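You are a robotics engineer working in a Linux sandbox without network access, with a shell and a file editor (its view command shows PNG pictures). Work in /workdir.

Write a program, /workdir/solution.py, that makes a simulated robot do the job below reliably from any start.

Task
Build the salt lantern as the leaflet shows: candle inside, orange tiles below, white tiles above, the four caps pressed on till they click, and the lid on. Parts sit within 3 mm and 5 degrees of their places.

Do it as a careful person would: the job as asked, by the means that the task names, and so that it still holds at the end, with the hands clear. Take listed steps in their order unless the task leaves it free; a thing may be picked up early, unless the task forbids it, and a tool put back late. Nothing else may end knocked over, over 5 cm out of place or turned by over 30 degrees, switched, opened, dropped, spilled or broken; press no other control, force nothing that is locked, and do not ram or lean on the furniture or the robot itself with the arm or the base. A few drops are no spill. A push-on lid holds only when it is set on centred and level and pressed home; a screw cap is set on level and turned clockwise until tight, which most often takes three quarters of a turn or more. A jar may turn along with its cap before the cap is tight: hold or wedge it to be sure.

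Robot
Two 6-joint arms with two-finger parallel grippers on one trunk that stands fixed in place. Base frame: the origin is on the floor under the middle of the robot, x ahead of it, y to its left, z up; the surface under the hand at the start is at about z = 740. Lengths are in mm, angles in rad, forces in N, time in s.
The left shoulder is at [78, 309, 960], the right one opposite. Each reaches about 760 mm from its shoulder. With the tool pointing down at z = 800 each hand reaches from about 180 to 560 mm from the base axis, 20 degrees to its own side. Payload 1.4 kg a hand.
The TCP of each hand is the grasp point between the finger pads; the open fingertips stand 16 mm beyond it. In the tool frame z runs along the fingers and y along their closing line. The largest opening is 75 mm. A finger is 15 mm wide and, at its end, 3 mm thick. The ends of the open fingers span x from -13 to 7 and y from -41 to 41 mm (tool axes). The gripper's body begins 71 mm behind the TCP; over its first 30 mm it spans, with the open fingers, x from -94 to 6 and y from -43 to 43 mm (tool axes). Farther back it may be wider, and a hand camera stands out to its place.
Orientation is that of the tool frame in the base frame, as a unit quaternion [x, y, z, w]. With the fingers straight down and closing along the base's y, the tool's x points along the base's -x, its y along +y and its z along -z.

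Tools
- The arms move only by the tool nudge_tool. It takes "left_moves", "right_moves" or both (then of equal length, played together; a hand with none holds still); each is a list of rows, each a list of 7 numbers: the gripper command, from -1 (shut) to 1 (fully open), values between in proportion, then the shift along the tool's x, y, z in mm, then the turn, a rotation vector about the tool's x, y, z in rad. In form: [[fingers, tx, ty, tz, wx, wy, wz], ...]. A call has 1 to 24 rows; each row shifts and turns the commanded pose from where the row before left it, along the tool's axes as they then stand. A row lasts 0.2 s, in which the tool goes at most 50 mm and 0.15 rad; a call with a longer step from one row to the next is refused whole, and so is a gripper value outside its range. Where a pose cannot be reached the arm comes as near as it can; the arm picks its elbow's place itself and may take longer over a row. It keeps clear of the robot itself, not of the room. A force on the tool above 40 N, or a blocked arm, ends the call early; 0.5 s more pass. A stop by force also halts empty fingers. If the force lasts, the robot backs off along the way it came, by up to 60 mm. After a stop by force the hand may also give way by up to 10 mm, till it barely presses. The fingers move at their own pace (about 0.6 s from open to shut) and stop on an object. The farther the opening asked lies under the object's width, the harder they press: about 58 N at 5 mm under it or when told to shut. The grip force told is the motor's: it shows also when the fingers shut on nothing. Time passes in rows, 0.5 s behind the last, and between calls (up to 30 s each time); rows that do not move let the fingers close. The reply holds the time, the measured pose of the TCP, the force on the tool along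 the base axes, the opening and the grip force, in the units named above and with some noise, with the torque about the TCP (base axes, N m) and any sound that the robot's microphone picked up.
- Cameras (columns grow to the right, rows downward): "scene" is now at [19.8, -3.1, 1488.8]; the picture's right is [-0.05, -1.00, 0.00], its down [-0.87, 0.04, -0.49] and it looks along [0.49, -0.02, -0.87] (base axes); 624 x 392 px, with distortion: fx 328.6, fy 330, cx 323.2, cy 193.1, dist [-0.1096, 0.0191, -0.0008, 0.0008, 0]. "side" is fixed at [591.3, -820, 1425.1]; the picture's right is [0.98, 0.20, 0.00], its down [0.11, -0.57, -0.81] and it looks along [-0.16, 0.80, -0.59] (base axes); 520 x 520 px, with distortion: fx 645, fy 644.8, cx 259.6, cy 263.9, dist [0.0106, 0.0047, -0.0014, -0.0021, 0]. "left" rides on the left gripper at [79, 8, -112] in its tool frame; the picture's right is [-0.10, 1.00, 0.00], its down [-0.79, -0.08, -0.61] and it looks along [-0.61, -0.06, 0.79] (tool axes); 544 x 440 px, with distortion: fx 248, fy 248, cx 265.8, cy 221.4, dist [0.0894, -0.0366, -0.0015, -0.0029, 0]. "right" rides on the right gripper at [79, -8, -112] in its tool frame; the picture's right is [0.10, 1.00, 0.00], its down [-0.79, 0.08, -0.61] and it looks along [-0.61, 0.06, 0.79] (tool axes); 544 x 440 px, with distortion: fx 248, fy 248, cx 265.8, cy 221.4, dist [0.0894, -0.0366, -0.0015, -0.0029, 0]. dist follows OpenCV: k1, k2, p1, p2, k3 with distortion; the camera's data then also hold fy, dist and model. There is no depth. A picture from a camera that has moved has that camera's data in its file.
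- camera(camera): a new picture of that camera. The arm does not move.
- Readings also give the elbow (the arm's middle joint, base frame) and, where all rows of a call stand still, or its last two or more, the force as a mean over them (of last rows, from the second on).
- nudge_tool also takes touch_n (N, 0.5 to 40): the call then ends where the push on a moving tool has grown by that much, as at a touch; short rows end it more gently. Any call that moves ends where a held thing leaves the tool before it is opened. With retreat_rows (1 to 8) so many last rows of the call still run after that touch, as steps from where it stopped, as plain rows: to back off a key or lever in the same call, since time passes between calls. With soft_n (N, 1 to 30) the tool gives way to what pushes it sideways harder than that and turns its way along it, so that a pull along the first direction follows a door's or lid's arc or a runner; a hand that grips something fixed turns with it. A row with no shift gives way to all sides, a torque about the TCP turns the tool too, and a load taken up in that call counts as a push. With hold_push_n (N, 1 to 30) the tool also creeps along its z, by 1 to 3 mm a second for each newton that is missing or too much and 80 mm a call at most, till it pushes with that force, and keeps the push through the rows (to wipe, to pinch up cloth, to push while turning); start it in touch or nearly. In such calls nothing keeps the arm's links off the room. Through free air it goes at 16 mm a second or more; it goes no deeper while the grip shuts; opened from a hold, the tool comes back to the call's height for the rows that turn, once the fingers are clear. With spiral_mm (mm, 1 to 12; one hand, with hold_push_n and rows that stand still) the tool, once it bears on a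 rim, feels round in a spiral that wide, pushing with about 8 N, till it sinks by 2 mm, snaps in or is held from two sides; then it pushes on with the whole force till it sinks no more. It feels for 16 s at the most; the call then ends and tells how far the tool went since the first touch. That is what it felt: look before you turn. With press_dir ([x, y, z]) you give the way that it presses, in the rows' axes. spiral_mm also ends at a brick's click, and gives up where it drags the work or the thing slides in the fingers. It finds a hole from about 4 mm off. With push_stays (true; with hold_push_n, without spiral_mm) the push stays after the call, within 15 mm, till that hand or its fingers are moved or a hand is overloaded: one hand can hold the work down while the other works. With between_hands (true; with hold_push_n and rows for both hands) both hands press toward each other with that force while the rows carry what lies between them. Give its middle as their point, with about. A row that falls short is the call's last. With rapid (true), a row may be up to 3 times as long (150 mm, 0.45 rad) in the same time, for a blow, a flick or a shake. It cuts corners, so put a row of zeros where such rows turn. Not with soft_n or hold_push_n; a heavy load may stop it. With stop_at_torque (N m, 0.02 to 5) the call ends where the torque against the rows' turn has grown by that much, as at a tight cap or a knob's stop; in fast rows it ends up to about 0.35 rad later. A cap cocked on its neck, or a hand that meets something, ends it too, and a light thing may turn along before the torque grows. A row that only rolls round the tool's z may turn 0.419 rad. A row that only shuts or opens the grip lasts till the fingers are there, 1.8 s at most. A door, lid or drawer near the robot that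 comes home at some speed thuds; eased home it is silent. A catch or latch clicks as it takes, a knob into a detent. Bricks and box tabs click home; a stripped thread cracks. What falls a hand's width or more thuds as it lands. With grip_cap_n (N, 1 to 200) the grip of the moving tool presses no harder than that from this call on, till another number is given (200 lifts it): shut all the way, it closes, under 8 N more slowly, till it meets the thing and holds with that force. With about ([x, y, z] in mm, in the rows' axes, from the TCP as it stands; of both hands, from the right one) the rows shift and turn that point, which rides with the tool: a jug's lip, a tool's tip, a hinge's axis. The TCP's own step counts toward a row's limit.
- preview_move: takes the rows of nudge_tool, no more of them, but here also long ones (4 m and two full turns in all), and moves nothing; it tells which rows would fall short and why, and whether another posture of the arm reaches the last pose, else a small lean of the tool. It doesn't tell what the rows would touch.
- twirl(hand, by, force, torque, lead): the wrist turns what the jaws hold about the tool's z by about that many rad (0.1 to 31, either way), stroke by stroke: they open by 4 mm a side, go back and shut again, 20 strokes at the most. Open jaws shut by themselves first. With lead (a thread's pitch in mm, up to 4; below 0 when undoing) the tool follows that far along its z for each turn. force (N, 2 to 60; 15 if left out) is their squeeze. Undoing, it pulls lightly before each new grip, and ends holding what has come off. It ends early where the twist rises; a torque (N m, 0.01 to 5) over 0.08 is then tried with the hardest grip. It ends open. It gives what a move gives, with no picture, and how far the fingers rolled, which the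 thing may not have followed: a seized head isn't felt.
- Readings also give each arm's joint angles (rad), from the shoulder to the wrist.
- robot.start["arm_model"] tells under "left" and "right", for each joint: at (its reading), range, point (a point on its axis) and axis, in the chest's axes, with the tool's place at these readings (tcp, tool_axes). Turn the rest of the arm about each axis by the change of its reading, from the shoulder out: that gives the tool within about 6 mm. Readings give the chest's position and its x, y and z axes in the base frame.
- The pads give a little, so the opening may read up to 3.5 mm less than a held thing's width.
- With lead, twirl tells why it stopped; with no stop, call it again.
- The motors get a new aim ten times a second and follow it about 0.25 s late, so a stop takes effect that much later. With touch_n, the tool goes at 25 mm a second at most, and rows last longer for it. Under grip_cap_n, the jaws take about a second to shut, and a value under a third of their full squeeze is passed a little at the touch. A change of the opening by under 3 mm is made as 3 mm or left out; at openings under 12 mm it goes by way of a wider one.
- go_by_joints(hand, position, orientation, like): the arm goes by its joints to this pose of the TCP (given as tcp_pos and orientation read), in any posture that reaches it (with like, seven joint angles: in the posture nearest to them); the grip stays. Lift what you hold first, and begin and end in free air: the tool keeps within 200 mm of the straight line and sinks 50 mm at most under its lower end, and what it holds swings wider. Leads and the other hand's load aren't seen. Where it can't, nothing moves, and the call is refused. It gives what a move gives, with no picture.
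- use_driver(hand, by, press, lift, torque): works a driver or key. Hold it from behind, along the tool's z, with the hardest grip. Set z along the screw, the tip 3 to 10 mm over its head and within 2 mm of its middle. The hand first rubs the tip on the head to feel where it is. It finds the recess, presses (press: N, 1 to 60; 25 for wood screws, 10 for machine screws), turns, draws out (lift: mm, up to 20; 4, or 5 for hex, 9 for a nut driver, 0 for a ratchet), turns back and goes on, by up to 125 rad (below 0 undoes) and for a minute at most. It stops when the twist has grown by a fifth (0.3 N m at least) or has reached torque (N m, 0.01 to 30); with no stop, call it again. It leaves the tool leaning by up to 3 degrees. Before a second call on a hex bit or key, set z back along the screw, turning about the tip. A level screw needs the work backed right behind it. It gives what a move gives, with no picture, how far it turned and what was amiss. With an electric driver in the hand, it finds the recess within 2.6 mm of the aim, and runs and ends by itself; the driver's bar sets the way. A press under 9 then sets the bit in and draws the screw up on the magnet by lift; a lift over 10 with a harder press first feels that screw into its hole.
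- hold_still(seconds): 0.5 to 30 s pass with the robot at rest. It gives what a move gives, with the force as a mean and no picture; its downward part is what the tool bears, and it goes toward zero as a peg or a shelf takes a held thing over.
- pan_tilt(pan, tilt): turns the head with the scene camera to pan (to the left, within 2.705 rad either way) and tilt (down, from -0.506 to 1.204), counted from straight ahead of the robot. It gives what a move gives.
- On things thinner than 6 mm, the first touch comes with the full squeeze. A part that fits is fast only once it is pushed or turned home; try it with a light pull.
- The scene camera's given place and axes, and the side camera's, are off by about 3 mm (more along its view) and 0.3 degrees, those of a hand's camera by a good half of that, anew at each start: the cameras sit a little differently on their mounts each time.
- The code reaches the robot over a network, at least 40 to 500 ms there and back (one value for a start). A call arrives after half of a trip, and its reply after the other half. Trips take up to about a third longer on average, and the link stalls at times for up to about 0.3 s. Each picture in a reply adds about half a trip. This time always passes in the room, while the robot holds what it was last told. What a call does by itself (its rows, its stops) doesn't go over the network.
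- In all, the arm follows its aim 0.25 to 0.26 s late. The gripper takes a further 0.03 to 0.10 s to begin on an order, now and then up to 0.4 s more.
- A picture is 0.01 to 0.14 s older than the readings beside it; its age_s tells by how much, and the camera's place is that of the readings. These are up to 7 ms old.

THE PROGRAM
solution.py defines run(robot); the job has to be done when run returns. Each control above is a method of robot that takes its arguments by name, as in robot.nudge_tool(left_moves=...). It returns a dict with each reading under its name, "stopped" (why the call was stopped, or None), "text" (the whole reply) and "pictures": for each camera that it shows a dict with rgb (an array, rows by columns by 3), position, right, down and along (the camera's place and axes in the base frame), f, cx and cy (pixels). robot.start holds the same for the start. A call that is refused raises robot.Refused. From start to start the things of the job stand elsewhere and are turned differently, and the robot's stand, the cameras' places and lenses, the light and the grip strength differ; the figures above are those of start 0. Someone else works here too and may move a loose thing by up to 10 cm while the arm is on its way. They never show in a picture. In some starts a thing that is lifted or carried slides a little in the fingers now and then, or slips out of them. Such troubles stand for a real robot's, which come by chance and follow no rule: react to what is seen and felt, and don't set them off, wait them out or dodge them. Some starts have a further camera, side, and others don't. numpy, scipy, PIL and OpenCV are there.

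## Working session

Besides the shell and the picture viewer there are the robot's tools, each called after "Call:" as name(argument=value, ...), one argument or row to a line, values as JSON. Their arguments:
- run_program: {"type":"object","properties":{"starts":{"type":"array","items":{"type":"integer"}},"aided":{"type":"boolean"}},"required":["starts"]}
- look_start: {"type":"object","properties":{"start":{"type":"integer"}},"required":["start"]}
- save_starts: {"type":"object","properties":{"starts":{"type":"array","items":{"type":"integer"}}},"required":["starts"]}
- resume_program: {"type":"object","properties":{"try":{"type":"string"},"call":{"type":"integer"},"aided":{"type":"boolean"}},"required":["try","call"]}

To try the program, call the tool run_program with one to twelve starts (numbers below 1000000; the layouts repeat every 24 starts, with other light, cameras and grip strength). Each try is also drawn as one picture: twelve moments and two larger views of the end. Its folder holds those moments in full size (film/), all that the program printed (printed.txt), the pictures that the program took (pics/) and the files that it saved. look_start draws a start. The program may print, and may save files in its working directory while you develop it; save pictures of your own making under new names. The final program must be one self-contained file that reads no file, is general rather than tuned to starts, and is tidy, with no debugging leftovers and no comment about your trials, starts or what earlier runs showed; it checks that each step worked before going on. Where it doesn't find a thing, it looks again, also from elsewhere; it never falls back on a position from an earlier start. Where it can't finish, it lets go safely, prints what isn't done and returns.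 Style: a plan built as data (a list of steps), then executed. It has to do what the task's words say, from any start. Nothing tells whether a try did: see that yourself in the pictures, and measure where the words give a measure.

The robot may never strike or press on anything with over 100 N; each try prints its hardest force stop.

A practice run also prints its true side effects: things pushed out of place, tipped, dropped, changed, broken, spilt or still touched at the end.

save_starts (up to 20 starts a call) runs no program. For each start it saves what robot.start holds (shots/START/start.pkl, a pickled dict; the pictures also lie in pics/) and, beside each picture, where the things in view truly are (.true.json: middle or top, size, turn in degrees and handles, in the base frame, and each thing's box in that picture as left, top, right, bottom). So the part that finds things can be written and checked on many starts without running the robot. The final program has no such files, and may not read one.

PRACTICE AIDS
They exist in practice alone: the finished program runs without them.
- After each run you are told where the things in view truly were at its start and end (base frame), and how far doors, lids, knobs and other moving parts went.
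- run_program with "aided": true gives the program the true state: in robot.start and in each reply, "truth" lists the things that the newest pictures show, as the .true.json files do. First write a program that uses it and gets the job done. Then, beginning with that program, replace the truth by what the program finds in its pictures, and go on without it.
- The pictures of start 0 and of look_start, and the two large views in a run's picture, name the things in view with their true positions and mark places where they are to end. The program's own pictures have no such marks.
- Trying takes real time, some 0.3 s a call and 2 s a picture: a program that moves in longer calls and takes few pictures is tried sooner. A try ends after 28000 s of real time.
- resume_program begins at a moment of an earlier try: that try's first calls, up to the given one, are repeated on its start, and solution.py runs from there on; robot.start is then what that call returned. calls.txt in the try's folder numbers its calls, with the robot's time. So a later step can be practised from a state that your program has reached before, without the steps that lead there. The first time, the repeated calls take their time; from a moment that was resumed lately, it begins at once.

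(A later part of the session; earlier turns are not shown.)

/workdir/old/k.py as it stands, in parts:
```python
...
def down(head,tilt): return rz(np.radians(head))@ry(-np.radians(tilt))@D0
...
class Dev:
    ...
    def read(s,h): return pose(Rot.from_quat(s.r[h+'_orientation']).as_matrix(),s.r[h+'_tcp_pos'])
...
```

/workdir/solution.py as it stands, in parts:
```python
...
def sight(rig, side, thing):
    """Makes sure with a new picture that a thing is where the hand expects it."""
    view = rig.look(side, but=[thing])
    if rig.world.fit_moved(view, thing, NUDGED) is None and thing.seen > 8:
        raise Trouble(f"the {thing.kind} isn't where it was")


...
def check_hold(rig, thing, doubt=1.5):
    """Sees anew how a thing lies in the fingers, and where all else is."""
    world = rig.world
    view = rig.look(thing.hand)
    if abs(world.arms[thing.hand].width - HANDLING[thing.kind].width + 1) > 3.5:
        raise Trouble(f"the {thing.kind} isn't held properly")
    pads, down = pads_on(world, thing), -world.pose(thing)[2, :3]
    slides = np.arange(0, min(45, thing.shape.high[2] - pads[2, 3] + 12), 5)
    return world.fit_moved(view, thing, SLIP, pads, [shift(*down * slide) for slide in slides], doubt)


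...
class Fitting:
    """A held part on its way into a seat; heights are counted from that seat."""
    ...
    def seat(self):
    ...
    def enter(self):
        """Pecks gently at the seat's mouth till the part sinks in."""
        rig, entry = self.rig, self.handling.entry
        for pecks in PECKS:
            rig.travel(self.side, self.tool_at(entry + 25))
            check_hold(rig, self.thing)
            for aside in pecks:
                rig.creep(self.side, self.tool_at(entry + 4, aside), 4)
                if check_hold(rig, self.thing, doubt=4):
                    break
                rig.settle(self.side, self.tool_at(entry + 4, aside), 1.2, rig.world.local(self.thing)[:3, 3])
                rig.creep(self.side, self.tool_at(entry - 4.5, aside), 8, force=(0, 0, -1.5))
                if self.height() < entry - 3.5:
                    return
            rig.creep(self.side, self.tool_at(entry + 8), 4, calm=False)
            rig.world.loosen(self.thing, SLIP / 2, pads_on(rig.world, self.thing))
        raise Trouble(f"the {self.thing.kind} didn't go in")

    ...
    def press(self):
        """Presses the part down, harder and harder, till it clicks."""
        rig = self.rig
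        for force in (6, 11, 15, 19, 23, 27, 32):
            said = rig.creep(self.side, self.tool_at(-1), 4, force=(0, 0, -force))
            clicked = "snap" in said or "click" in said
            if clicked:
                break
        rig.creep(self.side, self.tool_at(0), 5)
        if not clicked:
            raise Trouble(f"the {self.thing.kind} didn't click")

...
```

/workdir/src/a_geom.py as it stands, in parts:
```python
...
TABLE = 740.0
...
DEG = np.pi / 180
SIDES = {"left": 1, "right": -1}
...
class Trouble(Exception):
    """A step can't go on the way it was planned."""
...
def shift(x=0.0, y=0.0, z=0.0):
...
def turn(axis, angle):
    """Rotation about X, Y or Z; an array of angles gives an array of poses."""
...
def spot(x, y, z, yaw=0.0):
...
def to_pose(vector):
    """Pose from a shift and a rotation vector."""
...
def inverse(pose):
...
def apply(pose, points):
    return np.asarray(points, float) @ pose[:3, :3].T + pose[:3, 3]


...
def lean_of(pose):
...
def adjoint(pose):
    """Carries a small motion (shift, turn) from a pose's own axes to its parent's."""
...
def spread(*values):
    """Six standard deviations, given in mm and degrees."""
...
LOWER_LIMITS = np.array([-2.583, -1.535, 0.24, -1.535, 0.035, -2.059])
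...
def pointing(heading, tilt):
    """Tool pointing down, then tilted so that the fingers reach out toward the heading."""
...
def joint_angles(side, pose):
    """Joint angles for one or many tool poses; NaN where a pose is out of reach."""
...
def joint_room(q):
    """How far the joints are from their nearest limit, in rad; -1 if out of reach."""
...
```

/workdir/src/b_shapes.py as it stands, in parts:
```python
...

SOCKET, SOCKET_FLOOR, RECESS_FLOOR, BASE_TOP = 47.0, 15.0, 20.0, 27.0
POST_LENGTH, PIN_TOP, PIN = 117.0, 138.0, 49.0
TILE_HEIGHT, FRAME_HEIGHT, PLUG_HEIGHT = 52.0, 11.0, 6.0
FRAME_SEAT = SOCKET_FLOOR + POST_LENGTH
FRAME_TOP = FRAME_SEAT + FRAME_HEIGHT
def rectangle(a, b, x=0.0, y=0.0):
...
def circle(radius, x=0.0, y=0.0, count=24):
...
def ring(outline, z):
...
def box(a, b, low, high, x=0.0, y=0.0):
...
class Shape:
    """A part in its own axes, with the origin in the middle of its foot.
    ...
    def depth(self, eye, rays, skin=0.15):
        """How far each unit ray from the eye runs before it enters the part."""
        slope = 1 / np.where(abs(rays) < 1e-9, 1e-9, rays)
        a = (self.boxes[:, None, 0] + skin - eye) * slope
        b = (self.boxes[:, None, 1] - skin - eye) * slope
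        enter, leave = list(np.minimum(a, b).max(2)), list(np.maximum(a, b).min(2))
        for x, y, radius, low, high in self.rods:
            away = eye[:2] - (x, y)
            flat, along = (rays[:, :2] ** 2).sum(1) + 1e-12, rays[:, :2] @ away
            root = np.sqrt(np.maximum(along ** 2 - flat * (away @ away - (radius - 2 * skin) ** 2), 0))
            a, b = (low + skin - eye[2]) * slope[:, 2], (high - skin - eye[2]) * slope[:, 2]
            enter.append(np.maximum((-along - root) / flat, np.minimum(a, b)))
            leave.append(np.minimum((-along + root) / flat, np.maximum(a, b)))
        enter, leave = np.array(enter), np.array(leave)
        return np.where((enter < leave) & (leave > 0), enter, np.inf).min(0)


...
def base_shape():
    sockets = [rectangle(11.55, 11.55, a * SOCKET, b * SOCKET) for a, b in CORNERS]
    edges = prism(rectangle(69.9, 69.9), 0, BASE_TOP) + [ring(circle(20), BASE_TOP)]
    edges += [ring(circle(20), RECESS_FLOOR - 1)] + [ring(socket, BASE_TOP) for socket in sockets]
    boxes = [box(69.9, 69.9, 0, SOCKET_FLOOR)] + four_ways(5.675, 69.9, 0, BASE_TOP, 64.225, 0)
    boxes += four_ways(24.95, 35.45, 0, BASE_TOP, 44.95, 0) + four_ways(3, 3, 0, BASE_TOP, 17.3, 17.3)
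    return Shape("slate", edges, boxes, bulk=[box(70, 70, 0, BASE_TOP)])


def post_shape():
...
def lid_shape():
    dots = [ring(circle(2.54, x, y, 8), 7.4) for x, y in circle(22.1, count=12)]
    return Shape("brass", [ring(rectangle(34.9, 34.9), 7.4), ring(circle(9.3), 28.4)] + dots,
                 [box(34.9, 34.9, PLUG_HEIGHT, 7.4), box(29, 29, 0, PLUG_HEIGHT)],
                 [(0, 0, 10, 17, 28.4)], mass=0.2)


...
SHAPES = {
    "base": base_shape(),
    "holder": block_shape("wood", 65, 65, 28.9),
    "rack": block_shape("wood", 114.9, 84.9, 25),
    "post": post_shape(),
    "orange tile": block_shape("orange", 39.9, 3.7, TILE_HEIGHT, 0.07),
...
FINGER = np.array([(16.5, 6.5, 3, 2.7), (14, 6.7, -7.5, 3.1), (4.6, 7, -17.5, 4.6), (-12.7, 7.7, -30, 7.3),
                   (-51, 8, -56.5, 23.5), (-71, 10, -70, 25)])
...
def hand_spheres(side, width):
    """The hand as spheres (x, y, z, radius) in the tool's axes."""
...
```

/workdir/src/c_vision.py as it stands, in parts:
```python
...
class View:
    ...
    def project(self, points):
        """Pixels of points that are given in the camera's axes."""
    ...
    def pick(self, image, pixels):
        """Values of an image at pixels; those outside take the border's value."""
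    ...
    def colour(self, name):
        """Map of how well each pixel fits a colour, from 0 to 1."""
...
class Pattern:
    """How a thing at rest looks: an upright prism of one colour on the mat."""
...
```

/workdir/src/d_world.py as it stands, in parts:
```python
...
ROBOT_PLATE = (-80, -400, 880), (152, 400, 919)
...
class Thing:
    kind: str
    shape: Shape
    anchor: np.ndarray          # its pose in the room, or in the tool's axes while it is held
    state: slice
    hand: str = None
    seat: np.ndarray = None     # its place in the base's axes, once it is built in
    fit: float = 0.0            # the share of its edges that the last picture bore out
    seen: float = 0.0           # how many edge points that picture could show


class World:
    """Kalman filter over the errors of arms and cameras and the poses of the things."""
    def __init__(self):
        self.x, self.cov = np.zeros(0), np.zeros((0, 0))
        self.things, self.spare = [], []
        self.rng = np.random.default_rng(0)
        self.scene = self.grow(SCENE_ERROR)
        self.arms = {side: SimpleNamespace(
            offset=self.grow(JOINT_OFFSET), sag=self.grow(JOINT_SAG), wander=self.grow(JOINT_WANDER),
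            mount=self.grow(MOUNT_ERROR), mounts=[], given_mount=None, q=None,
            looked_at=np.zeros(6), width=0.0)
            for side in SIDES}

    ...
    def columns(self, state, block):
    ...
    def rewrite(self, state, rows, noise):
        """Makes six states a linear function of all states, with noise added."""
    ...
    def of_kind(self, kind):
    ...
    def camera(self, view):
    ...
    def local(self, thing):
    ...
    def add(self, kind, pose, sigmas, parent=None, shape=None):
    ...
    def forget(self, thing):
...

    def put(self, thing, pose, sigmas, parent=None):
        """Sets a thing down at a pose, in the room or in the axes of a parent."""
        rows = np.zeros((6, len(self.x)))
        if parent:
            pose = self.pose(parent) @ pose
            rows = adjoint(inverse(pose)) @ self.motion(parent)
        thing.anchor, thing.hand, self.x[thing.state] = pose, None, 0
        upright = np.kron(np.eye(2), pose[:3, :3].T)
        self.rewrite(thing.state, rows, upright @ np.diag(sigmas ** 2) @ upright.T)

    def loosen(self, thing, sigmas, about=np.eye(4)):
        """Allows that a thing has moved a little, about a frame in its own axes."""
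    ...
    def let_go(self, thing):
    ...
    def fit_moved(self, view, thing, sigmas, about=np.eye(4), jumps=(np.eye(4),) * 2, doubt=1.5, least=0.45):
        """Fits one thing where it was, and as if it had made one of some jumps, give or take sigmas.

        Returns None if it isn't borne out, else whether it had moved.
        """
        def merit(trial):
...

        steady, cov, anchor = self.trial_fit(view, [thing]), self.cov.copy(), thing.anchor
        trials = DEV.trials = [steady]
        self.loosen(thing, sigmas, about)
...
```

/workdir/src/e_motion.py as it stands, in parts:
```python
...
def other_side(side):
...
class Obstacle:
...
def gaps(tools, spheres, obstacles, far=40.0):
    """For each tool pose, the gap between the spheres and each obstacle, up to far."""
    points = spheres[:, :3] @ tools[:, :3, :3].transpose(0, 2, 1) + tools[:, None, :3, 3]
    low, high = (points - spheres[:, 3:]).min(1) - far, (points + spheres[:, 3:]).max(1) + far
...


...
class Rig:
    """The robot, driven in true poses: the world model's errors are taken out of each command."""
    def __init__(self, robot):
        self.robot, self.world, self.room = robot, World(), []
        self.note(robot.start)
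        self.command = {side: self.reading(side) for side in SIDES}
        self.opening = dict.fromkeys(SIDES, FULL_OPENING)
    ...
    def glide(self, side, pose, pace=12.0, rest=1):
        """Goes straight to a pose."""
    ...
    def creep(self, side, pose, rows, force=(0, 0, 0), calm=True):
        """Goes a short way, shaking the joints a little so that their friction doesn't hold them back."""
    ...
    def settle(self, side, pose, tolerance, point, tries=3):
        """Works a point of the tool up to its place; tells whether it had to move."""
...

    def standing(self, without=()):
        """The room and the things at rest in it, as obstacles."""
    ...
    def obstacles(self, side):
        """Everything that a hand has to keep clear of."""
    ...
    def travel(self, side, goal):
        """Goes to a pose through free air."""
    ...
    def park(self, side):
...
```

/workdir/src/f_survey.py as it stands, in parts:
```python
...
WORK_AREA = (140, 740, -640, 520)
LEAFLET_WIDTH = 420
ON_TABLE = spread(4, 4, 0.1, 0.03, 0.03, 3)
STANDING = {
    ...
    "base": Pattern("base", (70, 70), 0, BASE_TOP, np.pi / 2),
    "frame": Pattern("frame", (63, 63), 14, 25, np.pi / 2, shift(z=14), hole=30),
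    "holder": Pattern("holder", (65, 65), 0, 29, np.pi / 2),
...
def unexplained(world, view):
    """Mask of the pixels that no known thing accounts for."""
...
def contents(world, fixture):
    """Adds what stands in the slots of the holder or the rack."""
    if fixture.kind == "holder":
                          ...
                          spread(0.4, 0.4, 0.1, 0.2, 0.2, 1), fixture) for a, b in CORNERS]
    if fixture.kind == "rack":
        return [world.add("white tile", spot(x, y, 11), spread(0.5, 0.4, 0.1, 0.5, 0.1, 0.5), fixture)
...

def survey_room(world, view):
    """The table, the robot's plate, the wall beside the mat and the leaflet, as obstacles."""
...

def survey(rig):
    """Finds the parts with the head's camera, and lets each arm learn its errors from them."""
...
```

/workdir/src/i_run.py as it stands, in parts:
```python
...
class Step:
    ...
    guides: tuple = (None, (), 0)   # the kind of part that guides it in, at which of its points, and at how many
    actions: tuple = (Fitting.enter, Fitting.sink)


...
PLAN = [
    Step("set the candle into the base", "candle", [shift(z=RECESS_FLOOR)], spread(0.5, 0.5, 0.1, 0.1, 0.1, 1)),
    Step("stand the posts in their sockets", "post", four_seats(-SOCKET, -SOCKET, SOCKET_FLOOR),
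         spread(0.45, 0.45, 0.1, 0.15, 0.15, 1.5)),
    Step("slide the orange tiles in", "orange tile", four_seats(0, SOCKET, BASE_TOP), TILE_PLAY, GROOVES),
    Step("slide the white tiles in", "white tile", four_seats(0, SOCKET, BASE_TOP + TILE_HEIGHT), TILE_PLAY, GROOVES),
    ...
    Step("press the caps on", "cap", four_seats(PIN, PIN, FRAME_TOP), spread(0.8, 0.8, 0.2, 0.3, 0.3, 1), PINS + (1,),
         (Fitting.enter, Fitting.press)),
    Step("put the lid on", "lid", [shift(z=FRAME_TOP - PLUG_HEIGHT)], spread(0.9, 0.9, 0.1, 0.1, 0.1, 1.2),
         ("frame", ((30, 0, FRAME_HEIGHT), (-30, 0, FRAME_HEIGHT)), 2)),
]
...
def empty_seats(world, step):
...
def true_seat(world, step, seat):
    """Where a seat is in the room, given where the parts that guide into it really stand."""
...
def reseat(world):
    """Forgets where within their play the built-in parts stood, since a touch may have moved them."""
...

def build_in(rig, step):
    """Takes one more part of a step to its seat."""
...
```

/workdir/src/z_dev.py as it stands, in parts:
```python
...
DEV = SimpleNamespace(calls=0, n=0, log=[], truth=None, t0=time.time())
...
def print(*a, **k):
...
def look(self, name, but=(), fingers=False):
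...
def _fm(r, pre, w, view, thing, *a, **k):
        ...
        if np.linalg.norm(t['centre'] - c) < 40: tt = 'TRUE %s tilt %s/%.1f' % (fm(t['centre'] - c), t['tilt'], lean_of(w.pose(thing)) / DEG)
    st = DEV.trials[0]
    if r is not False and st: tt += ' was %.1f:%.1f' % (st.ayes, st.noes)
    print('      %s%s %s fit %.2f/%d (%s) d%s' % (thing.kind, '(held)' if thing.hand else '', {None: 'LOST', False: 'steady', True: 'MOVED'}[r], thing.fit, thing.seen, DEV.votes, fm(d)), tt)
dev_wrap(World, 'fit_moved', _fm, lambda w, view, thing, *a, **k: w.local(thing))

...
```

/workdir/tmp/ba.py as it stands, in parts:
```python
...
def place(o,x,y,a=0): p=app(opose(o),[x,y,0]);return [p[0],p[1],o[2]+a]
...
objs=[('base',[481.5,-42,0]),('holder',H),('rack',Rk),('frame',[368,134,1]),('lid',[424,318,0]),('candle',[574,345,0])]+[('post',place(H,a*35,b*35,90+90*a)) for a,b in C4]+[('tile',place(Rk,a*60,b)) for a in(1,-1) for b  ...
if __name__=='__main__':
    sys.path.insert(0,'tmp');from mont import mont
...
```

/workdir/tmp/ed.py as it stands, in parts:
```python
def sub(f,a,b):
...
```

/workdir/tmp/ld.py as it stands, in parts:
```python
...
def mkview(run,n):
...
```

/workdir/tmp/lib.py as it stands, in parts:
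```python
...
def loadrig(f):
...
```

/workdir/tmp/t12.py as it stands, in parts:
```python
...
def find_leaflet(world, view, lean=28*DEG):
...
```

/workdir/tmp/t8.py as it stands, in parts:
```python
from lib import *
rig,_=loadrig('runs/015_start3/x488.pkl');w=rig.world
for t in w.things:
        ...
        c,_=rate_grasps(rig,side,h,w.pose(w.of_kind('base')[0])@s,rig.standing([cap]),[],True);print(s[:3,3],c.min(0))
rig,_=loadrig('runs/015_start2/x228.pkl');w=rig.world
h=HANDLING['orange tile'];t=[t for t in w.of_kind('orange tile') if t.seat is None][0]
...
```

```bash
cd /workdir && cp -r src tmp/src_v1 && cat > src/g_plan.py <<'E'


# ---------------------------------------------------------------- choosing grasps

NO_WAY = 1000.0
APPROACH = 45.0                 # a hand comes down on a part from this far above
HOVER = 25.0                    # a part travels to this far above its seat's mouth
TILTS = range(-30, 70, 5)
LYING_TILTS = (*range(-100, -40, 10), 60, 65, 70, *range(80, 140, 10))


def spins(count, of=None):
    """The first turns about z of so many that make a full turn."""
    return turn(Z, np.arange(count) * 2 * np.pi / (of or count))


def flips(height):
    """A part as it is, and upside down."""
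    return np.array([np.eye(4), shift(z=height) @ turn(X, np.pi)])


@dataclass(eq=False)
class Grip:
    """A family of grasps: the pads meet at each of the pinches, with the tool at each of the tilts."""
    pinches: tuple
    tilts: tuple
    pad: tuple                  # the point of the tool that comes to lie at the pinch
    width: float
    opening: float
    floor: float = -np.inf      # the fingertips stay above this height
    axes: tuple = (np.eye(4),)  # all this counts in each of these frames of the part

    def frames(self):
        """The pads' frames in the part's axes."""
        tips = np.array([(x, 0, z) for z, near, far, _ in FINGER[:3] for x in (near, far)]) - self.pad
        frames = [shift(*pinch) @ pointing(0, tilt * DEG) for pinch in self.pinches for tilt in self.tilts]
        return [axes @ shift(z=max(0, self.floor - apply(frame, tips)[:, 2].min())) @ frame
                for axes in self.axes for frame in frames]


class Handling:
    """How one kind of part is held and set down.

    alike are the turns after which it looks the same, and ups its axes that may point up on
    the table. It sinks by entry from the first touch of its seat, under a push of peck, and
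    may slide the last of that, up to fall, by itself.
    """

    def __init__(self, grips, alike, ups, entry, fall=0.0, peck=1.5):
        self.alike, self.ups = alike.reshape(-1, 4, 4), np.array(ups, float)
        self.entry, self.fall, self.peck = entry, fall, peck
        self.grips = np.array([grip for grip in grips for _ in grip.frames()])
        self.grasps = self.alike[:, None] @ np.array([frame @ shift(*-np.array(grip.pad))
                                                      for grip in grips for frame in grip.frames()])


UP, ENDWAYS, SIDEWAYS = (0, 0, 1), (1, 0, 0), (0, 1, 0)
TILE_GRIPS = [
    Grip([(x, 0, z) for x in (-10, 0, 10) for z in (45, 38)], TILTS, (0, 0, 11), 7.4, 22),
    Grip([(x, 0, 0) for x in (-20, 0, 20)], range(-30, 50, 5), (-2, 0, 13), 52, 68, -2.4,
         [shift(z=TILE_HEIGHT / 2) @ turn(X, np.pi / 2)]),
]
TILE_ALIKE = flips(TILE_HEIGHT)[:, None] @ spins(2)
HANDLING = {
    "candle": Handling([Grip([(0, 0, 30)], TILTS, (0, 0, 10), 38, 64),
                        Grip([(0, 0, 28)], LYING_TILTS, (0, 0, 10), 38, 64)], spins(24), (UP, ENDWAYS), 8, peck=5),
    "post": Handling([Grip([(0, 0, z) for z in (80, 92, 104)], TILTS, (-3, 0, 6), 21.7, 42, axes=spins(4)),
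                      Grip([(0, 0, z) for z in (25, 60, 85, 104)], LYING_TILTS, (-2, 0, 9), 21.7, 42, axes=spins(4))],
                     spins(1), (UP, ENDWAYS, SIDEWAYS, (-1, 0, 0), (0, -1, 0)), 12),
    "orange tile": Handling(TILE_GRIPS, TILE_ALIKE, (UP, ENDWAYS, SIDEWAYS), 105, 72),
    "white tile": Handling(TILE_GRIPS, TILE_ALIKE, (UP, ENDWAYS, SIDEWAYS), 53, 24),
    "frame": Handling([Grip([(0, 46.5, 5), (0, -46.5, 5)], TILTS, (2, 0, 13), 33, 55, 1.5)],
                      flips(FRAME_HEIGHT)[:, None] @ spins(4), (UP,), 21),
    "cap": Handling([Grip([(0, 0, 3)], TILTS, (4, 0, 15), 18, 36, 2),
                     Grip([(0, 0, 7.8)], LYING_TILTS, (2, 0, 11), 18, 36)], spins(24), (UP, ENDWAYS), 10),
    "lid": Handling([Grip([(0, 0, 24)], TILTS, (2, 0, 12), 20, 45, 11, spins(6, of=24))], spins(4), (UP,), 6, peck=3),
}


@dataclass
class Move:
    """One part's way to one place."""
    cost: float
    thing: Thing
    target: np.ndarray
    side: str
    grip: Grip
    grasp: np.ndarray           # the tool's pose in the part's axes
    alike: np.ndarray           # the turn of the part's axes under which that holds


def on_table(kind, pose):
    """The pose in which a part rests on the table that is nearest to a given one."""
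    shape, handling = SHAPES[kind], HANDLING[kind]
    variants = pose @ handling.alike
    variant, up = np.unravel_index((variants[:, 2, :3] @ handling.ups.T).argmax(), (len(variants), len(handling.ups)))
    rest = variants[variant].copy()
    rest[:3, :3] = Rotation.align_vectors(UP, rest[:3, :3] @ handling.ups[up])[0].as_matrix() @ rest[:3, :3]
    rest = shift(*apply(pose, shape.centre) - apply(rest, shape.centre)) @ rest
    return shift(z=TABLE - apply(rest, shape.skin)[:, 2].min()) @ rest


def table_places(kind, stances, obstacles, count=8):
    """Poses for a part on some free spots of the table: each of its stances, turned every way."""
    shape = SHAPES[kind]
    spots = np.array([shift(x, y, TABLE + 5) for x in range(240, 540, 20) for y in range(-460, 400, 20)])
    room = gaps(spots, np.zeros((1, 4)), [o for o in obstacles if o.owner != "table"], 150).min(1)
    room -= np.linalg.norm(shape.high - shape.low) / 2 + 15 + 0.05 * abs(spots[:, 0, 3] - 380)
    places = []
    while len(places) < count and room.max() > 0:
        places.append(spots[room.argmax()])
        room[np.linalg.norm(spots[:, :3, 3] - places[-1][:3, 3], axis=1) < 90] = 0
    turned = []
    for pose in (spins(12)[:, None] @ np.array(stances)).reshape(-1, 4, 4):
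        pose = shift(*-apply(pose, shape.centre)) @ pose
        if all(abs(pose @ HANDLING[kind].alike - known).max((1, 2)).min() > 0.01 for known in turned):
            turned.append(pose)
    return np.array([on_table(kind, place @ pose) for place in places for pose in turned]).reshape(-1, 4, 4)


def backed_off(tools, distance):
    """Tool poses, drawn back as nearly upward as open fingers can be from a part between them."""
    closing = tools[..., :3, 1]
    away = UP - closing * closing[..., 2:]
    backed = tools.copy()
    backed[..., :3, 3] += distance * away / (np.linalg.norm(away, axis=-1, keepdims=True) + 1e-9)
    return backed


def hand_gaps(side, opening, tools, obstacles):
    """Gaps between the hand and each obstacle, beyond the least that can be allowed."""
    spheres = hand_spheres(side, round(opening))
    tips = spheres[:, 2] > -5
    return np.minimum(gaps(tools, spheres[tips], obstacles, 20) - 0.5, gaps(tools, spheres[~tips], obstacles, 24) - 4)


def falls(side, grip, tools, obstacles, most):
    """How far above its seat a part has to be let go, for the fingers to stay clear."""
    fall = np.zeros(len(tools))
    tight = np.full(len(tools), most > 0)
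    while tight.any():
        raised = tools[tight]
        raised[:, 2, 3] += fall[tight]
        tight[tight] = np.min([hand_gaps(side, width, raised, obstacles).min(1)
                               for width in (grip.width, grip.opening)], 0) < 1.5
        fall[tight] += 3
        tight &= fall < most
    return fall


def rate_tools(rig, side, grip, tools, fixed, passing=(), rise=APPROACH, fall=0.0):
    """The cost of gripping at each tool pose, and what each passing obstacle adds while it is there."""
    q = joint_angles(side, np.array([tools, shift(z=rise) @ tools])) - rig.world.x[rig.world.arms[side].offset]
    room = np.minimum(joint_room(q), np.nan_to_num(q[..., 2] - LOWER_LIMITS[2] - 0.2)).min(0)
    tilt, roll = np.arctan2(-tools[:, 2, 0], -tools[:, 2, 2]), tools[:, 2, 1]
    usable = (room > 0.09) & (abs(tilt - 0.35) < 0.95) & (abs(roll) < 0.8)
    cost = np.where(usable, ((0.4 - room).clip(0) / 0.15) ** 2 + ((tilt - 0.5) / 0.5) ** 2 + (roll / 0.2) ** 2, NO_WAY)
    crowding = np.zeros((len(tools), len(passing)))
    for chunk in np.array_split(np.flatnonzero(usable), usable.sum() // 200 + 1):
        lifted = tools[chunk]
        height = falls(side, grip, lifted, fixed, fall)
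        lifted[:, 2, 3] += height
        gap = np.min([hand_gaps(side, grip.opening, backed_off(lifted, distance), [*fixed, *passing])
                      for distance in (0, APPROACH / 2, APPROACH)], 0)
        penalty = np.where(gap > 0, ((14 - gap).clip(0) / 8) ** 2, NO_WAY)
        cost[chunk] += penalty[:, :len(fixed)].sum(1) + (height / 20) ** 2
        crowding[chunk] = penalty[:, len(fixed):]
    return cost, crowding


def rate_grasps(rig, kind, poses, fixed, passing=(), seats=False):
    """Costs and crowding, as rate_tools gives them, by pose, look-alike turn, side and grasp."""
    handling, shape = HANDLING[kind], SHAPES[kind]
    tools = np.reshape(poses, (-1, 1, 1, 4, 4)) @ handling.grasps
    cost = np.zeros(tools.shape[:2] + (len(SIDES), tools.shape[2]))
    crowding = np.zeros(cost.shape + (len(passing),))
    way = (handling.entry + HOVER, handling.fall) if seats else (APPROACH, 0)
    for (index, side), grip in itertools.product(enumerate(SIDES), set(handling.grips)):
        own = handling.grips == grip
        rates = rate_tools(rig, side, grip, tools[:, :, own].reshape(-1, 4, 4), fixed, passing, *way)
        clear = hand_gaps(side, grip.opening, handling.grasps[0, own], [Obstacle(np.eye(4), shape.bulk)])[:, 0] > 0
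        size = cost.shape[:2] + (own.sum(),)
        cost[:, :, index, own] = rates[0].reshape(size) + NO_WAY * ~clear + rig.unease * rig.world.rng.random(own.sum())
        crowding[:, :, index, own] = rates[1].reshape(size + (len(passing),))
    return cost, crowding


def best_move(thing, target, take, put):
    """The cheapest move, given the costs of the grasps at both its ends."""
    handling, total = HANDLING[thing.kind], take.min(0) + put.min(0)
    side, grasp = np.unravel_index(total.argmin(), total.shape)
    taken, set_down = take[:, side, grasp].argmin(), put[:, side, grasp].argmin()
    return Move(total.min(), thing, target, list(SIDES)[side], handling.grips[grasp], handling.grasps[set_down, grasp],
                handling.alike[taken] @ inverse(handling.alike[set_down]))


def direct_move(rig, parts, seats, base, first):
    """The opening move, with one of the first parts, of the best order in which parts can go to seats."""
    kind, fixed, count = parts[0].kind, rig.standing(without=parts), len(parts)
    poses = [rig.world.pose(part) for part in parts] + [base @ seat for seat in seats]
    passing = [Obstacle(pose, SHAPES[kind].bulk) for pose in poses]
    cost, crowding = (np.concatenate(pair) for pair in zip(rate_grasps(rig, kind, poses[:count], fixed, passing),
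                                                           rate_grasps(rig, kind, poses[count:], fixed, passing, True)))

    @functools.cache
    def best(present):
        waiting = [index for index in range(count) if present[index]]
        empty = [index for index in range(count, len(poses)) if not present[index]]
        choice = NO_WAY * min(len(waiting), len(empty)), None
        for source, target in itertools.product(waiting, empty):
            others = np.array(present) * (np.arange(len(poses)) != source)
            move = best_move(parts[source], seats[target - count], *(cost[end] + crowding[end] @ others
                                                                     for end in (source, target)))
            if move.cost < NO_WAY and (len(waiting) < count or move.thing in first):
                after = tuple(there != (index in (source, target)) for index, there in enumerate(present))
                choice = min(choice, (move.cost + best(after)[0], move), key=lambda pair: pair[0])
        return choice

    return best((True,) * count + (False,) * len(seats))[1]


def detour(rig, thing, seats, later=()):
    """The first move of a part's best way to one of the seats (poses) by way of the table.

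    later are obstacles that will be there by the time the part goes on from the table.
    """
    kind, now = thing.kind, rig.standing(without=[thing])
    stances = [to_pose(np.r_[0, 0, 0, np.cross(up, UP) * np.pi / 2]) for up in HANDLING[kind].ups]
    places = table_places(kind, stances, now + list(later))
    at_places = rate_grasps(rig, kind, places, now + list(later))[0]
    with_grasp = at_places.min(1) + 4
    to_go = at_seats = rate_grasps(rig, kind, seats, now, seats=True)[0].min((0, 1))
    for _ in range(3):
        from_place = (with_grasp + to_go).min((1, 2))
        to_go = np.minimum(at_seats, (with_grasp + from_place[:, None, None]).min(0, initial=NO_WAY))
    take = rate_grasps(rig, kind, rig.world.pose(thing), now)[0][0]
    moves = [best_move(thing, place, take, put + rest) for place, put, rest in zip(places, at_places, from_place)]
    return min((move for move in moves if move.cost < NO_WAY), key=lambda move: move.cost, default=None)
E
cat > src/h_hand.py <<'E'


# ---------------------------------------------------------------- taking and putting

NUDGED = spread(4, 4, 0.1, 0.05, 0.05, 4)
SLIP = spread(1.2, 0.15, 2.5, 0.3, 2.5, 0.3)
# Where to peck, ahead and aside: a hand's camera is least sure along its own line of sight.
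PECKS = [[(0, 0), (0, 0), (-1.3, 0), (1.3, 0)], [(0, 0), (-2.5, 0), (2.5, 0), (-1, 0.8), (-1, -0.8)],
         [(0, 0), (-4, 0), (4, 0), (1, 0.8), (1, -0.8), (-5.5, 0), (5.5, 0)]]
PUSHES = (6, 11, 15, 19, 23, 27, 32, 37)


class Carry:
    """One move of one part. aim() tells where it is to end; heights are counted from there."""

    def __init__(self, rig, move, aim):
        self.rig, self.world, self.aim = rig, rig.world, aim
        self.thing, self.side, self.grip, self.grasp = move.thing, move.side, move.grip, move.grasp
        self.handling = HANDLING[self.thing.kind]
        self.world.relabel(self.thing, move.alike)

    def fail(self, what):
        raise Trouble(f"the {self.thing.kind} {what}")

    def tool_on_part(self, away=0.0):
        return backed_off(self.world.pose(self.thing) @ self.grasp, away)

    def tool_at(self, height, aside=(0, 0)):
        tool = self.aim() @ inverse(self.world.local(self.thing))
        across = tool[:3, 1] * [1, 1, 0]
        return shift(*aside[0] * np.cross(across, UP) + aside[1] * across + (0, 0, height)) @ tool

    def height(self):
        return self.world.pose(self.thing)[2, 3] - self.aim()[2, 3]

    def pads(self):
        """The frame of the pads in the held part's axes."""
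        return inverse(self.world.local(self.thing)) @ shift(*self.grip.pad)

    def sight(self):
        """Makes sure with a new picture that the part lies where the hand expects it."""
        world, thing = self.world, self.thing
        view = self.rig.look(self.side, but=[thing])
        about = inverse(world.pose(thing)) @ shift(*apply(world.pose(thing), thing.shape.centre))
        if world.fit_moved(view, thing, NUDGED, about) is None and thing.seen > 8:
            world.lose(thing)
            self.fail("isn't where it was")

    def check_hold(self, doubt=1.5):
        """Sees anew how the part lies in the fingers, and where all else is; tells whether it slid."""
        world, thing = self.world, self.thing
        view = self.rig.look(self.side)
        if abs(world.arms[self.side].width - self.grip.width + 1) > 3.5:
            self.fail("isn't held properly")
        up = world.pose(thing)[2, :3]
        above_pads = ((thing.shape.skin - self.pads()[:3, 3]) @ up).max()
        slides = [shift(*-up * slide) for slide in np.arange(0, min(45, above_pads + 12), 5)]
        return world.fit_moved(view, thing, SLIP, self.pads(), slides, doubt)

    def reach(self):
        """Brings the open fingers round the part."""
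        rig, side = self.rig, self.side
        rig.park(other_side(side))
        rig.opening[side] = self.grip.opening
        rig.travel(side, self.tool_on_part(APPROACH))
        self.sight()
        rig.glide(side, self.tool_on_part(12), rest=0)
        rig.creep(side, self.tool_on_part(), 3)
        self.sight()
        if rig.settle(side, self.tool_on_part(), 1.3, self.grip.pad):
            self.sight()

    def take(self):
        """Grips the part and lifts it clear."""
        rig, world, side, thing = self.rig, self.world, self.side, self.thing
        self.reach()
        rig.grip(side, 0)
        world.take(thing, side, self.grasp @ shift(*self.grip.pad), round_one=thing.kind in ("candle", "cap", "lid"))
        self.check_hold(doubt=6)
        self.lift()
        world.loosen(thing, spread(0.15, 0.1, 0.15, 0.3, 0.3, 0.3), self.pads())
        self.check_hold()

    def lift(self):
        """Raises the part till it is clear of all that stands round it."""
        rig, side, skin = self.rig, self.side, self.thing.shape.skin
        heights = np.arange(APPROACH, 130, 8)
        room = gaps(np.array([shift(z=up) for up in heights]) @ self.world.pose(self.thing),
                    np.c_[skin, np.zeros(len(skin))], rig.standing(), 4).min(1)
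        goal = shift(z=heights[room.argmax()]) @ self.world.tool(side)
        rig.creep(side, shift(z=18) @ self.world.tool(side), 4, calm=False)
        rig.glide(side, goal)

    def insert(self):
        """Pecks gently at the seat's mouth till the part sinks in, and lowers it home."""
        rig, side, entry = self.rig, self.side, self.handling.entry
        for pecks in PECKS:
            rig.travel(side, self.tool_at(entry + HOVER))
            self.check_hold()
            for aside in pecks:
                rig.creep(side, self.tool_at(entry + 4, aside), 4)
                if self.check_hold(doubt=4):
                    break
                rig.settle(side, self.tool_at(entry + 4, aside), 1.2, self.world.local(self.thing)[:3, 3])
                rig.creep(side, self.tool_at(entry - 4.5, aside), 8, force=(0, 0, -self.handling.peck))
                if self.height() < entry - 3.5 and self.sink():
                    return
            rig.creep(side, self.tool_at(entry + 8), 4, calm=False)
            self.world.loosen(self.thing, SLIP / 2, self.pads())
        self.fail("didn't go in")

    def sink(self):
        """Lowers the part as far as the fingers can follow it; tells whether it went."""
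        rig, side, entry = self.rig, self.side, self.handling.entry
        fall = falls(side, self.grip, self.tool_at(0)[None], rig.obstacles(side), self.handling.fall)[0]
        if entry - fall > 20 and self.height() > entry - 9:
            rig.creep(side, self.tool_at(entry - 17), 4)
            if self.height() > entry - 9:
                return False
        for push in (2, 6):
            goal = fall or -push
            rig.creep(side, self.tool_at(goal), int(abs(self.height() - goal) / 6) + 3)
            if self.height() < fall + 2:
                break
        return self.height() < fall + 12

    def press(self, most, click):
        """Presses the part home, harder and harder, up to a force or till it clicks."""
        rig, clicked = self.rig, False
        for force in PUSHES:
            if force <= most and not clicked:
                said = rig.creep(self.side, self.tool_at(-1), 4, force=(0, 0, -force))
                clicked = click and ("snap" in said or "click" in said)
        rig.creep(self.side, self.tool_at(0), 5)
        if click and not clicked:
            self.fail("didn't click")

    def lay(self):
        """Sets the part down on the table."""
        rig, side = self.rig, self.side
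        rig.travel(side, self.tool_at(HOVER))
        self.check_hold()
        rig.creep(side, self.tool_at(5), 4)
        self.check_hold(doubt=4)
        rig.creep(side, self.tool_at(-2), 5)
        self.release()
        self.world.put(self.thing, on_table(self.thing.kind, self.world.pose(self.thing)), ON_TABLE / 2)
        self.thing.astray = lean_of(self.aim()) > 0.1
        self.sight()

    def release(self):
        self.rig.grip(self.side, self.grip.opening)
        self.world.let_go(self.thing)
        self.rig.back_off(self.side, APPROACH)
E
cd tmp && python3 - <<'E'
from ed import sub
sub('b_shapes.py','''    dots = [ring(circle(2.54, x, y, 8), 7.4) for x, y in circle(22.1, count=12)]
    return Shape("brass", [ring(rectangle(34.9, 34.9), 7.4), ring(circle(9.3), 28.4)] + dots,
                 [box(34.9, 34.9, PLUG_HEIGHT, 7.4), box(29, 29, 0, PLUG_HEIGHT)],
                 [(0, 0, 10, 17, 28.4)], mass=0.2)''','''    dots = [ring(circle(2.62, x, y, 8), 9.45) for x, y in circle(22.46, count=12)]
    return Shape("brass", [ring(rectangle(34.9, 34.9), 8.9), ring(circle(8.35), 30)] + dots,
                 [box(34.9, 34.9, PLUG_HEIGHT, 8.9), box(29, 29, 0, PLUG_HEIGHT)],
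                 [(0, 0, 9.85, 18.5, 29.8)], mass=0.2)''')
sub('b_shapes.py','= 47.0, 15.0, 20.0, 27.0','= 47.0, 15.0, 19.0, 27.0')
sub('b_shapes.py','RECESS_FLOOR - 1)','RECESS_FLOOR)')
sub('d_world.py','''    fit: float = 0.0            # the share''','''    astray: bool = False        # whether it has fallen or lies on its side
    fit: float = 0.0            # the share''')
sub('d_world.py','''    def put(self, thing, pose''','''    def lose(self, thing):
        """Forgets a part, but for where it was last."""
        self.last_seen[thing.kind] = apply(self.pose(thing), thing.shape.centre)
        self.forget(thing)

    def relabel(self, thing, alike):
        """Turns a thing's own axes in a way that leaves its looks the same."""
        thing.anchor, self.x[thing.state] = self.local(thing) @ alike, 0
        self.rewrite(thing.state, self.columns(thing.state, adjoint(inverse(alike))), 0)

    def put(self, thing, pose''')
sub('d_world.py','self.things, self.spare = [], []','self.things, self.spare, self.last_seen = [], [], {}')
sub('d_world.py','trials = DEV.trials = [steady]','trials = [steady]')
sub('z_dev.py','''    st = DEV.trials[0]
    if r is not False and st: tt += ' was %.1f:%.1f' % (st.ayes, st.noes)
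''','''    st = DEV.trials[0]
    if r is not False and st: tt += ' was %.1f:%.1f' % (st.ayes, st.noes)
''')
sub('z_dev.py',"lambda w, view, thing, *a, **k: w.local(thing))","lambda w, view, thing, *a, **k: (setattr(DEV, 'trials', []), w.local(thing))[1])\nDEV.trials = []\ndev_wrap(World, 'trial_fit', lambda r, *a: DEV.trials.append(r) if len(DEV.trials) < 3 else 0)")
sub('e_motion.py','''        self.robot, self.world, self.room = robot, World(), []
''','''        self.robot, self.world, self.room = robot, World(), []
        self.unease = 0.0       # how much chance goes into the choice of grasps, so that a new try differs
''')
sub('e_motion.py','''    def standing(self, without''','''    def back_off(self, side, height):
        """Goes straight up, gently at first."""
        tool = self.world.tool(side)
        self.creep(side, shift(z=15) @ tool, 3, calm=False)
        self.glide(side, shift(z=height) @ tool)

    def standing(self, without''')
sub('h_hand.py','''        goal = shift(z=heights[room.argmax()]) @ self.world.tool(side)
        rig.creep(side, shift(z=18) @ self.world.tool(side), 4, calm=False)
        rig.glide(side, goal)
''','''        rig.back_off(side, heights[room.argmax()])
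''')
s=open('/workdir/src/f_survey.py').read()
a=s.index('def survey_room');b=s.index('def survey(rig)')
s=s[:a]+'''def find_leaflet(world, view):
    """The pose of the middle of the leaflet's foot."""
    solid = (1 - 2 * view.colour("mat")) * unexplained(world, view)
    rim = np.array([(0, y, 0, 0, 0, -1) for y in np.linspace(-190, 190, 14)]
                   + [(0, s * LEAFLET[0], z, 0, s, 0) for s in (1, -1) for z in np.linspace(15, 135, 6)], float)
    best = np.array([670, -50, 0])
    for steps, counts, margin in (((8, 8, 0.04), (16, 40, 5), 9), ((2, 2, 0.008), (5, 5, 5), 4)):
        places = best + np.mgrid[tuple(slice(-n, n + 1) for n in counts)].reshape(3, -1).T * steps
        poses = turn(Z, places[:, 2]) @ LEAFLET_LEAN
        poses[:, :3, 3] = np.c_[places[:, :2], np.full(len(places), TABLE)]
        poses = inverse(world.camera(view)) @ poses
        score = sum(sign * view.pick(solid, view.project(apply(poses, rim[:, :3] - sign * margin * rim[:, 3:]))).mean(1)
                    for sign in (1, -1))
        best = places[score > score.max() - 0.03].mean(0)
    return spot(best[0], best[1], TABLE, best[2])


def survey_room(world, view):
    """The table, the robot's plate, the wall beside the mat and the leaflet, as obstacles."""
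    table = np.moveaxis(np.mgrid[300:900:4, -700:700:4, TABLE:TABLE + 1][..., 0], 0, -1)
    pixels = view.project(apply(inverse(world.camera(view)), table))
    mat = (view.pick(view.colour("mat"), pixels) > 0.5) * view.pick(view.clear, pixels)
    wall = table[0, mat.sum(0) > 15, 1].max(initial=470) + 30
    return [Obstacle(pose, np.array([corners], float), name) for name, pose, corners in (
        ("table", np.eye(4), ((100, -1200, TABLE - 100), (1200, 1200, TABLE))),
        ("plate", np.eye(4), ROBOT_PLATE),
        ("wall", np.eye(4), ((-200, wall, 0), (1200, wall + 300, 2000))),
        ("leaflet", find_leaflet(world, view) @ LEAFLET_LEAN, box(40, LEAFLET[0] + 6, 0, LEAFLET[1] + 6, 36)))]


'''+s[b:]
s=s.replace('LEAFLET_WIDTH = 420\n','LEAFLET, LEAFLET_LEAN = (210, 297), turn(Y, 28 * DEG)      # half its width, and its height\n')
s=s.replace('''    if fixture.kind == "rack":''','''    if fixture.kind == "frame":
        return [world.add("stand", shift(z=-STAND_HEIGHT), spread(1, 1, 0.1, 0.1, 0.1, 1), fixture)]
    if fixture.kind == "rack":''').replace('"""Adds what stands in the slots of the holder or the rack."""','"""Adds what stands in the slots of the holder or the rack, or under the frame."""')
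s=s.replace('Pattern("frame", (63, 63), 14, 25, np.pi / 2, shift(z=14), hole=30)','Pattern("frame", (63, 63), STAND_HEIGHT, 25, np.pi / 2, shift(z=STAND_HEIGHT), hole=30)')
open('/workdir/src/f_survey.py','w').write(s)
sub('a_geom.py','''    return np.asarray(points, float) @ pose[:3, :3].T + pose[:3, 3]''','''    """Points in a pose's parent axes; an array of poses gives a row of points for each."""
    offset = pose[:3, 3] if pose.ndim == 2 else pose[:, None, :3, 3]
    return np.asarray(points, float) @ pose[..., :3, :3].swapaxes(-1, -2) + offset''')
sub('e_motion.py','points = spheres[:, :3] @ tools[:, :3, :3].transpose(0, 2, 1) + tools[:, None, :3, 3]','points = apply(tools, spheres[:, :3])')
sub('b_shapes.py','FRAME_HEIGHT, PLUG_HEIGHT = 52.0, 11.0, 6.0','FRAME_HEIGHT, PLUG_HEIGHT, STAND_HEIGHT = 52.0, 11.0, 6.0, 14.0')
sub('b_shapes.py','''    "post": post_shape(),''','''    "stand": Shape("wood", [np.zeros((0, 2, 3))], bulk=[box(50, 50, 0, STAND_HEIGHT - 0.5)]),
    "post": post_shape(),''')
sub('b_shapes.py','''np.array(enter), np.array(leave)
        return np.where((enter < leave) & (leave > 0), enter, np.inf).min(0)''','''np.array(enter), np.array(leave)
        return np.where((enter < leave) & (leave > 0), enter, np.inf).min(0, initial=np.inf)''')
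E
cd .. && python3 - <<'E'
s=open('src/i_run.py').read()
a=s.index('def build_in')
s=s[:a]
s=s.replace('''    actions: tuple = (Fitting.enter, Fitting.sink)
''','''    push: float = 0.0           # the most that it is pressed home with, in N
    click: bool = False
''')
s=s.replace('spread(0.5, 0.5, 0.1, 0.1, 0.1, 1)),','spread(0.5, 0.5, 0.5, 0.3, 0.3, 1), push=23),')
s=s.replace('spread(0.45, 0.45, 0.1, 0.15, 0.15, 1.5)),','spread(0.45, 0.45, 0.1, 0.15, 0.15, 1.5), push=6),')
s=s.replace('''         (Fitting.enter, Fitting.press)),''','''         push=37, click=True),''')
s=s.replace('''(-30, 0, FRAME_HEIGHT)), 2)),''','''(-30, 0, FRAME_HEIGHT)), 2), push=11),''')
s+='''def loose(world, kind):
    return [thing for thing in world.of_kind(kind) if thing.seat is None]


def set_aside(rig, move):
    carry = Carry(rig, move, lambda: move.target)
    carry.take()
    carry.lay()


def build_in(rig, step, move):
    """Takes a part to its seat."""
    world = rig.world
    carry = Carry(rig, move, lambda: true_seat(world, step, move.target))
    carry.take()
    carry.insert()
    if step.push:
        carry.press(step.push, step.click)
    carry.release()
    move.thing.seat, move.thing.astray = move.target, False
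    reseat(world)
    view = rig.look(move.side, but=[move.thing])
    world.fit_moved(view, move.thing, spread(1, 1, 3, 1, 1, 1), jumps=[shift(z=up) for up in (0, 7, 14, 24)], doubt=3)


def advance(rig, step):
    """Makes one move toward the end of a step; a part that lies astray goes first."""
    world, parts, seats = rig.world, loose(rig.world, step.kind), empty_seats(rig.world, step)
    base = world.pose(world.of_kind("base")[0])
    for first in ([part for part in parts if part.astray], parts):
        move = first and direct_move(rig, parts, seats, base, first)
        if move:
            return build_in(rig, step, move)
        for part in first:
            move = detour(rig, part, base @ np.array(seats))
            if move:
                return set_aside(rig, move)
    raise Trouble(f"no {step.kind} is within reach")


def make_way(rig):
    """Moves aside the caps and the lid, where the lantern would stand in the way of taking them."""
    world = rig.world
    base = world.pose(world.of_kind("base")[0])
    lantern = [Obstacle(base, np.array([box(65, 65, 0, FRAME_TOP + 17)]))]
    built_by_then = [thing for step in PLAN[:-2] for thing in world.of_kind(step.kind)]
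    for step in PLAN[-2:]:
        for thing in loose(world, step.kind):
            later = rig.standing(without=built_by_then + loose(world, step.kind)) + lantern
            if rate_grasps(rig, step.kind, world.pose(thing), later)[0].min() > 12:
                move = detour(rig, thing, base @ np.array(step.seats), lantern)
                if move:
                    set_aside(rig, move)


def run(robot):
    rig = Rig(robot)
    survey(rig)
    make_way(rig)
    for step in PLAN:
        while empty_seats(rig.world, step):
            advance(rig, step)
'''
open('src/i_run.py','w').write(s)
E
cat > tmp/t13.py <<'E'
from ld import *
def mig(f):
    rig,_=loadrig(f);rig.unease=0;rig.world.last_seen={}
    for t in rig.world.things: t.astray=False
    return rig
def show(m,rig):
    if not m: return 'None'
    T=rig.world.pose(m.thing)@m.alike@m.grasp;T2=m.target@m.grasp
    f=lambda T:'tilt %.0f head %.0f'%(np.arctan2(-T[2,0],-T[2,2])/DEG,np.arctan2(-T[0,1],T[1,1])/DEG)
    return '%s cost %.1f w%d take %s -> %s up %s put %s'%(m.side,m.cost,m.grip.width,f(T),apply(m.target,m.thing.shape.centre).round(),m.target[2,:3].round(),f(T2))
if __name__=='__main__':
  for f,si in(('runs/015_start3/x488.pkl',5),('runs/015_start2/x228.pkl',2)):
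    rig=mig(f);w=rig.world;step=PLAN[si];base=w.pose(w.of_kind('base')[0])
    w0,v=mkview(f.split('/')[1],1);rig.room=survey_room(w,v) if 0 else rig.room
    if si==5: rig.room[3]=Obstacle(spot(634,-9,740)@LEAFLET_LEAN,np.array([box(40,216,0,303,36)]),'leaflet')
    parts=loose(w,step.kind);t=time.time();print(show(direct_move(rig,parts,empty_seats(w,step),base,parts),rig),time.time()-t)
  # fallen parts
  for f,si in(('runs/015_start9/s019.pkl',0),('runs/015_start9/s019.pkl',1),('runs/015_start2/x228.pkl',3),('runs/015_start3/x488.pkl',5)):
   for yaw in (0,170):
    rig=mig(f);w=rig.world;step=PLAN[si];base=w.pose(w.of_kind('base')[0]);th=loose(w,step.kind)[0]
    w.put(th,on_table(th.kind,spot(300,-120 if si else -20,760,yaw*DEG)@(turn(X,1.5) if si==3 else turn(Y,1.5))),ON_TABLE);print(th.kind,yaw)
    for i in range(4):
        t=time.time();m=direct_move(rig,[th],empty_seats(w,step),base,[th])
        if m: print('  direct',show(m,rig),'%.1fs'%(time.time()-t));break
        m=detour(rig,th,base@np.array(empty_seats(w,step)));print('  detour',show(m,rig),'%.1fs'%(time.time()-t))
        if not m: break
        w.put(th,m.target,ON_TABLE)
E
python3 tmp/t13.py
```

```text
right cost 6.0 w18 take tilt 40 head 15 -> [ 49. -49. 152.] up [0. 0. 1.] put tilt 40 head -30 0.36812376976013184
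None 0.38550424575805664
candle 0
  direct right cost 12.4 w38 take tilt -25 head -0 -> [ 0.  0. 50.] up [0. 0. 1.] put tilt 65 head 15 0.4s
candle 170Traceback (most recent call last):
  File "/workdir/tmp/t13.py", line 25, in <module>
    m=detour(rig,th,base@np.array(empty_seats(w,step)));print('  detour',show(m,rig),'%.1fs'%(time.time()-t))
  File "sol", line 1551, in detour
  File "sol", line 1430, in table_places
numpy._core._exceptions._UFuncOutputCastingError: Cannot cast ufunc 'subtract' output from dtype('float64') to dtype('int64') with casting rule 'same_kind'
```

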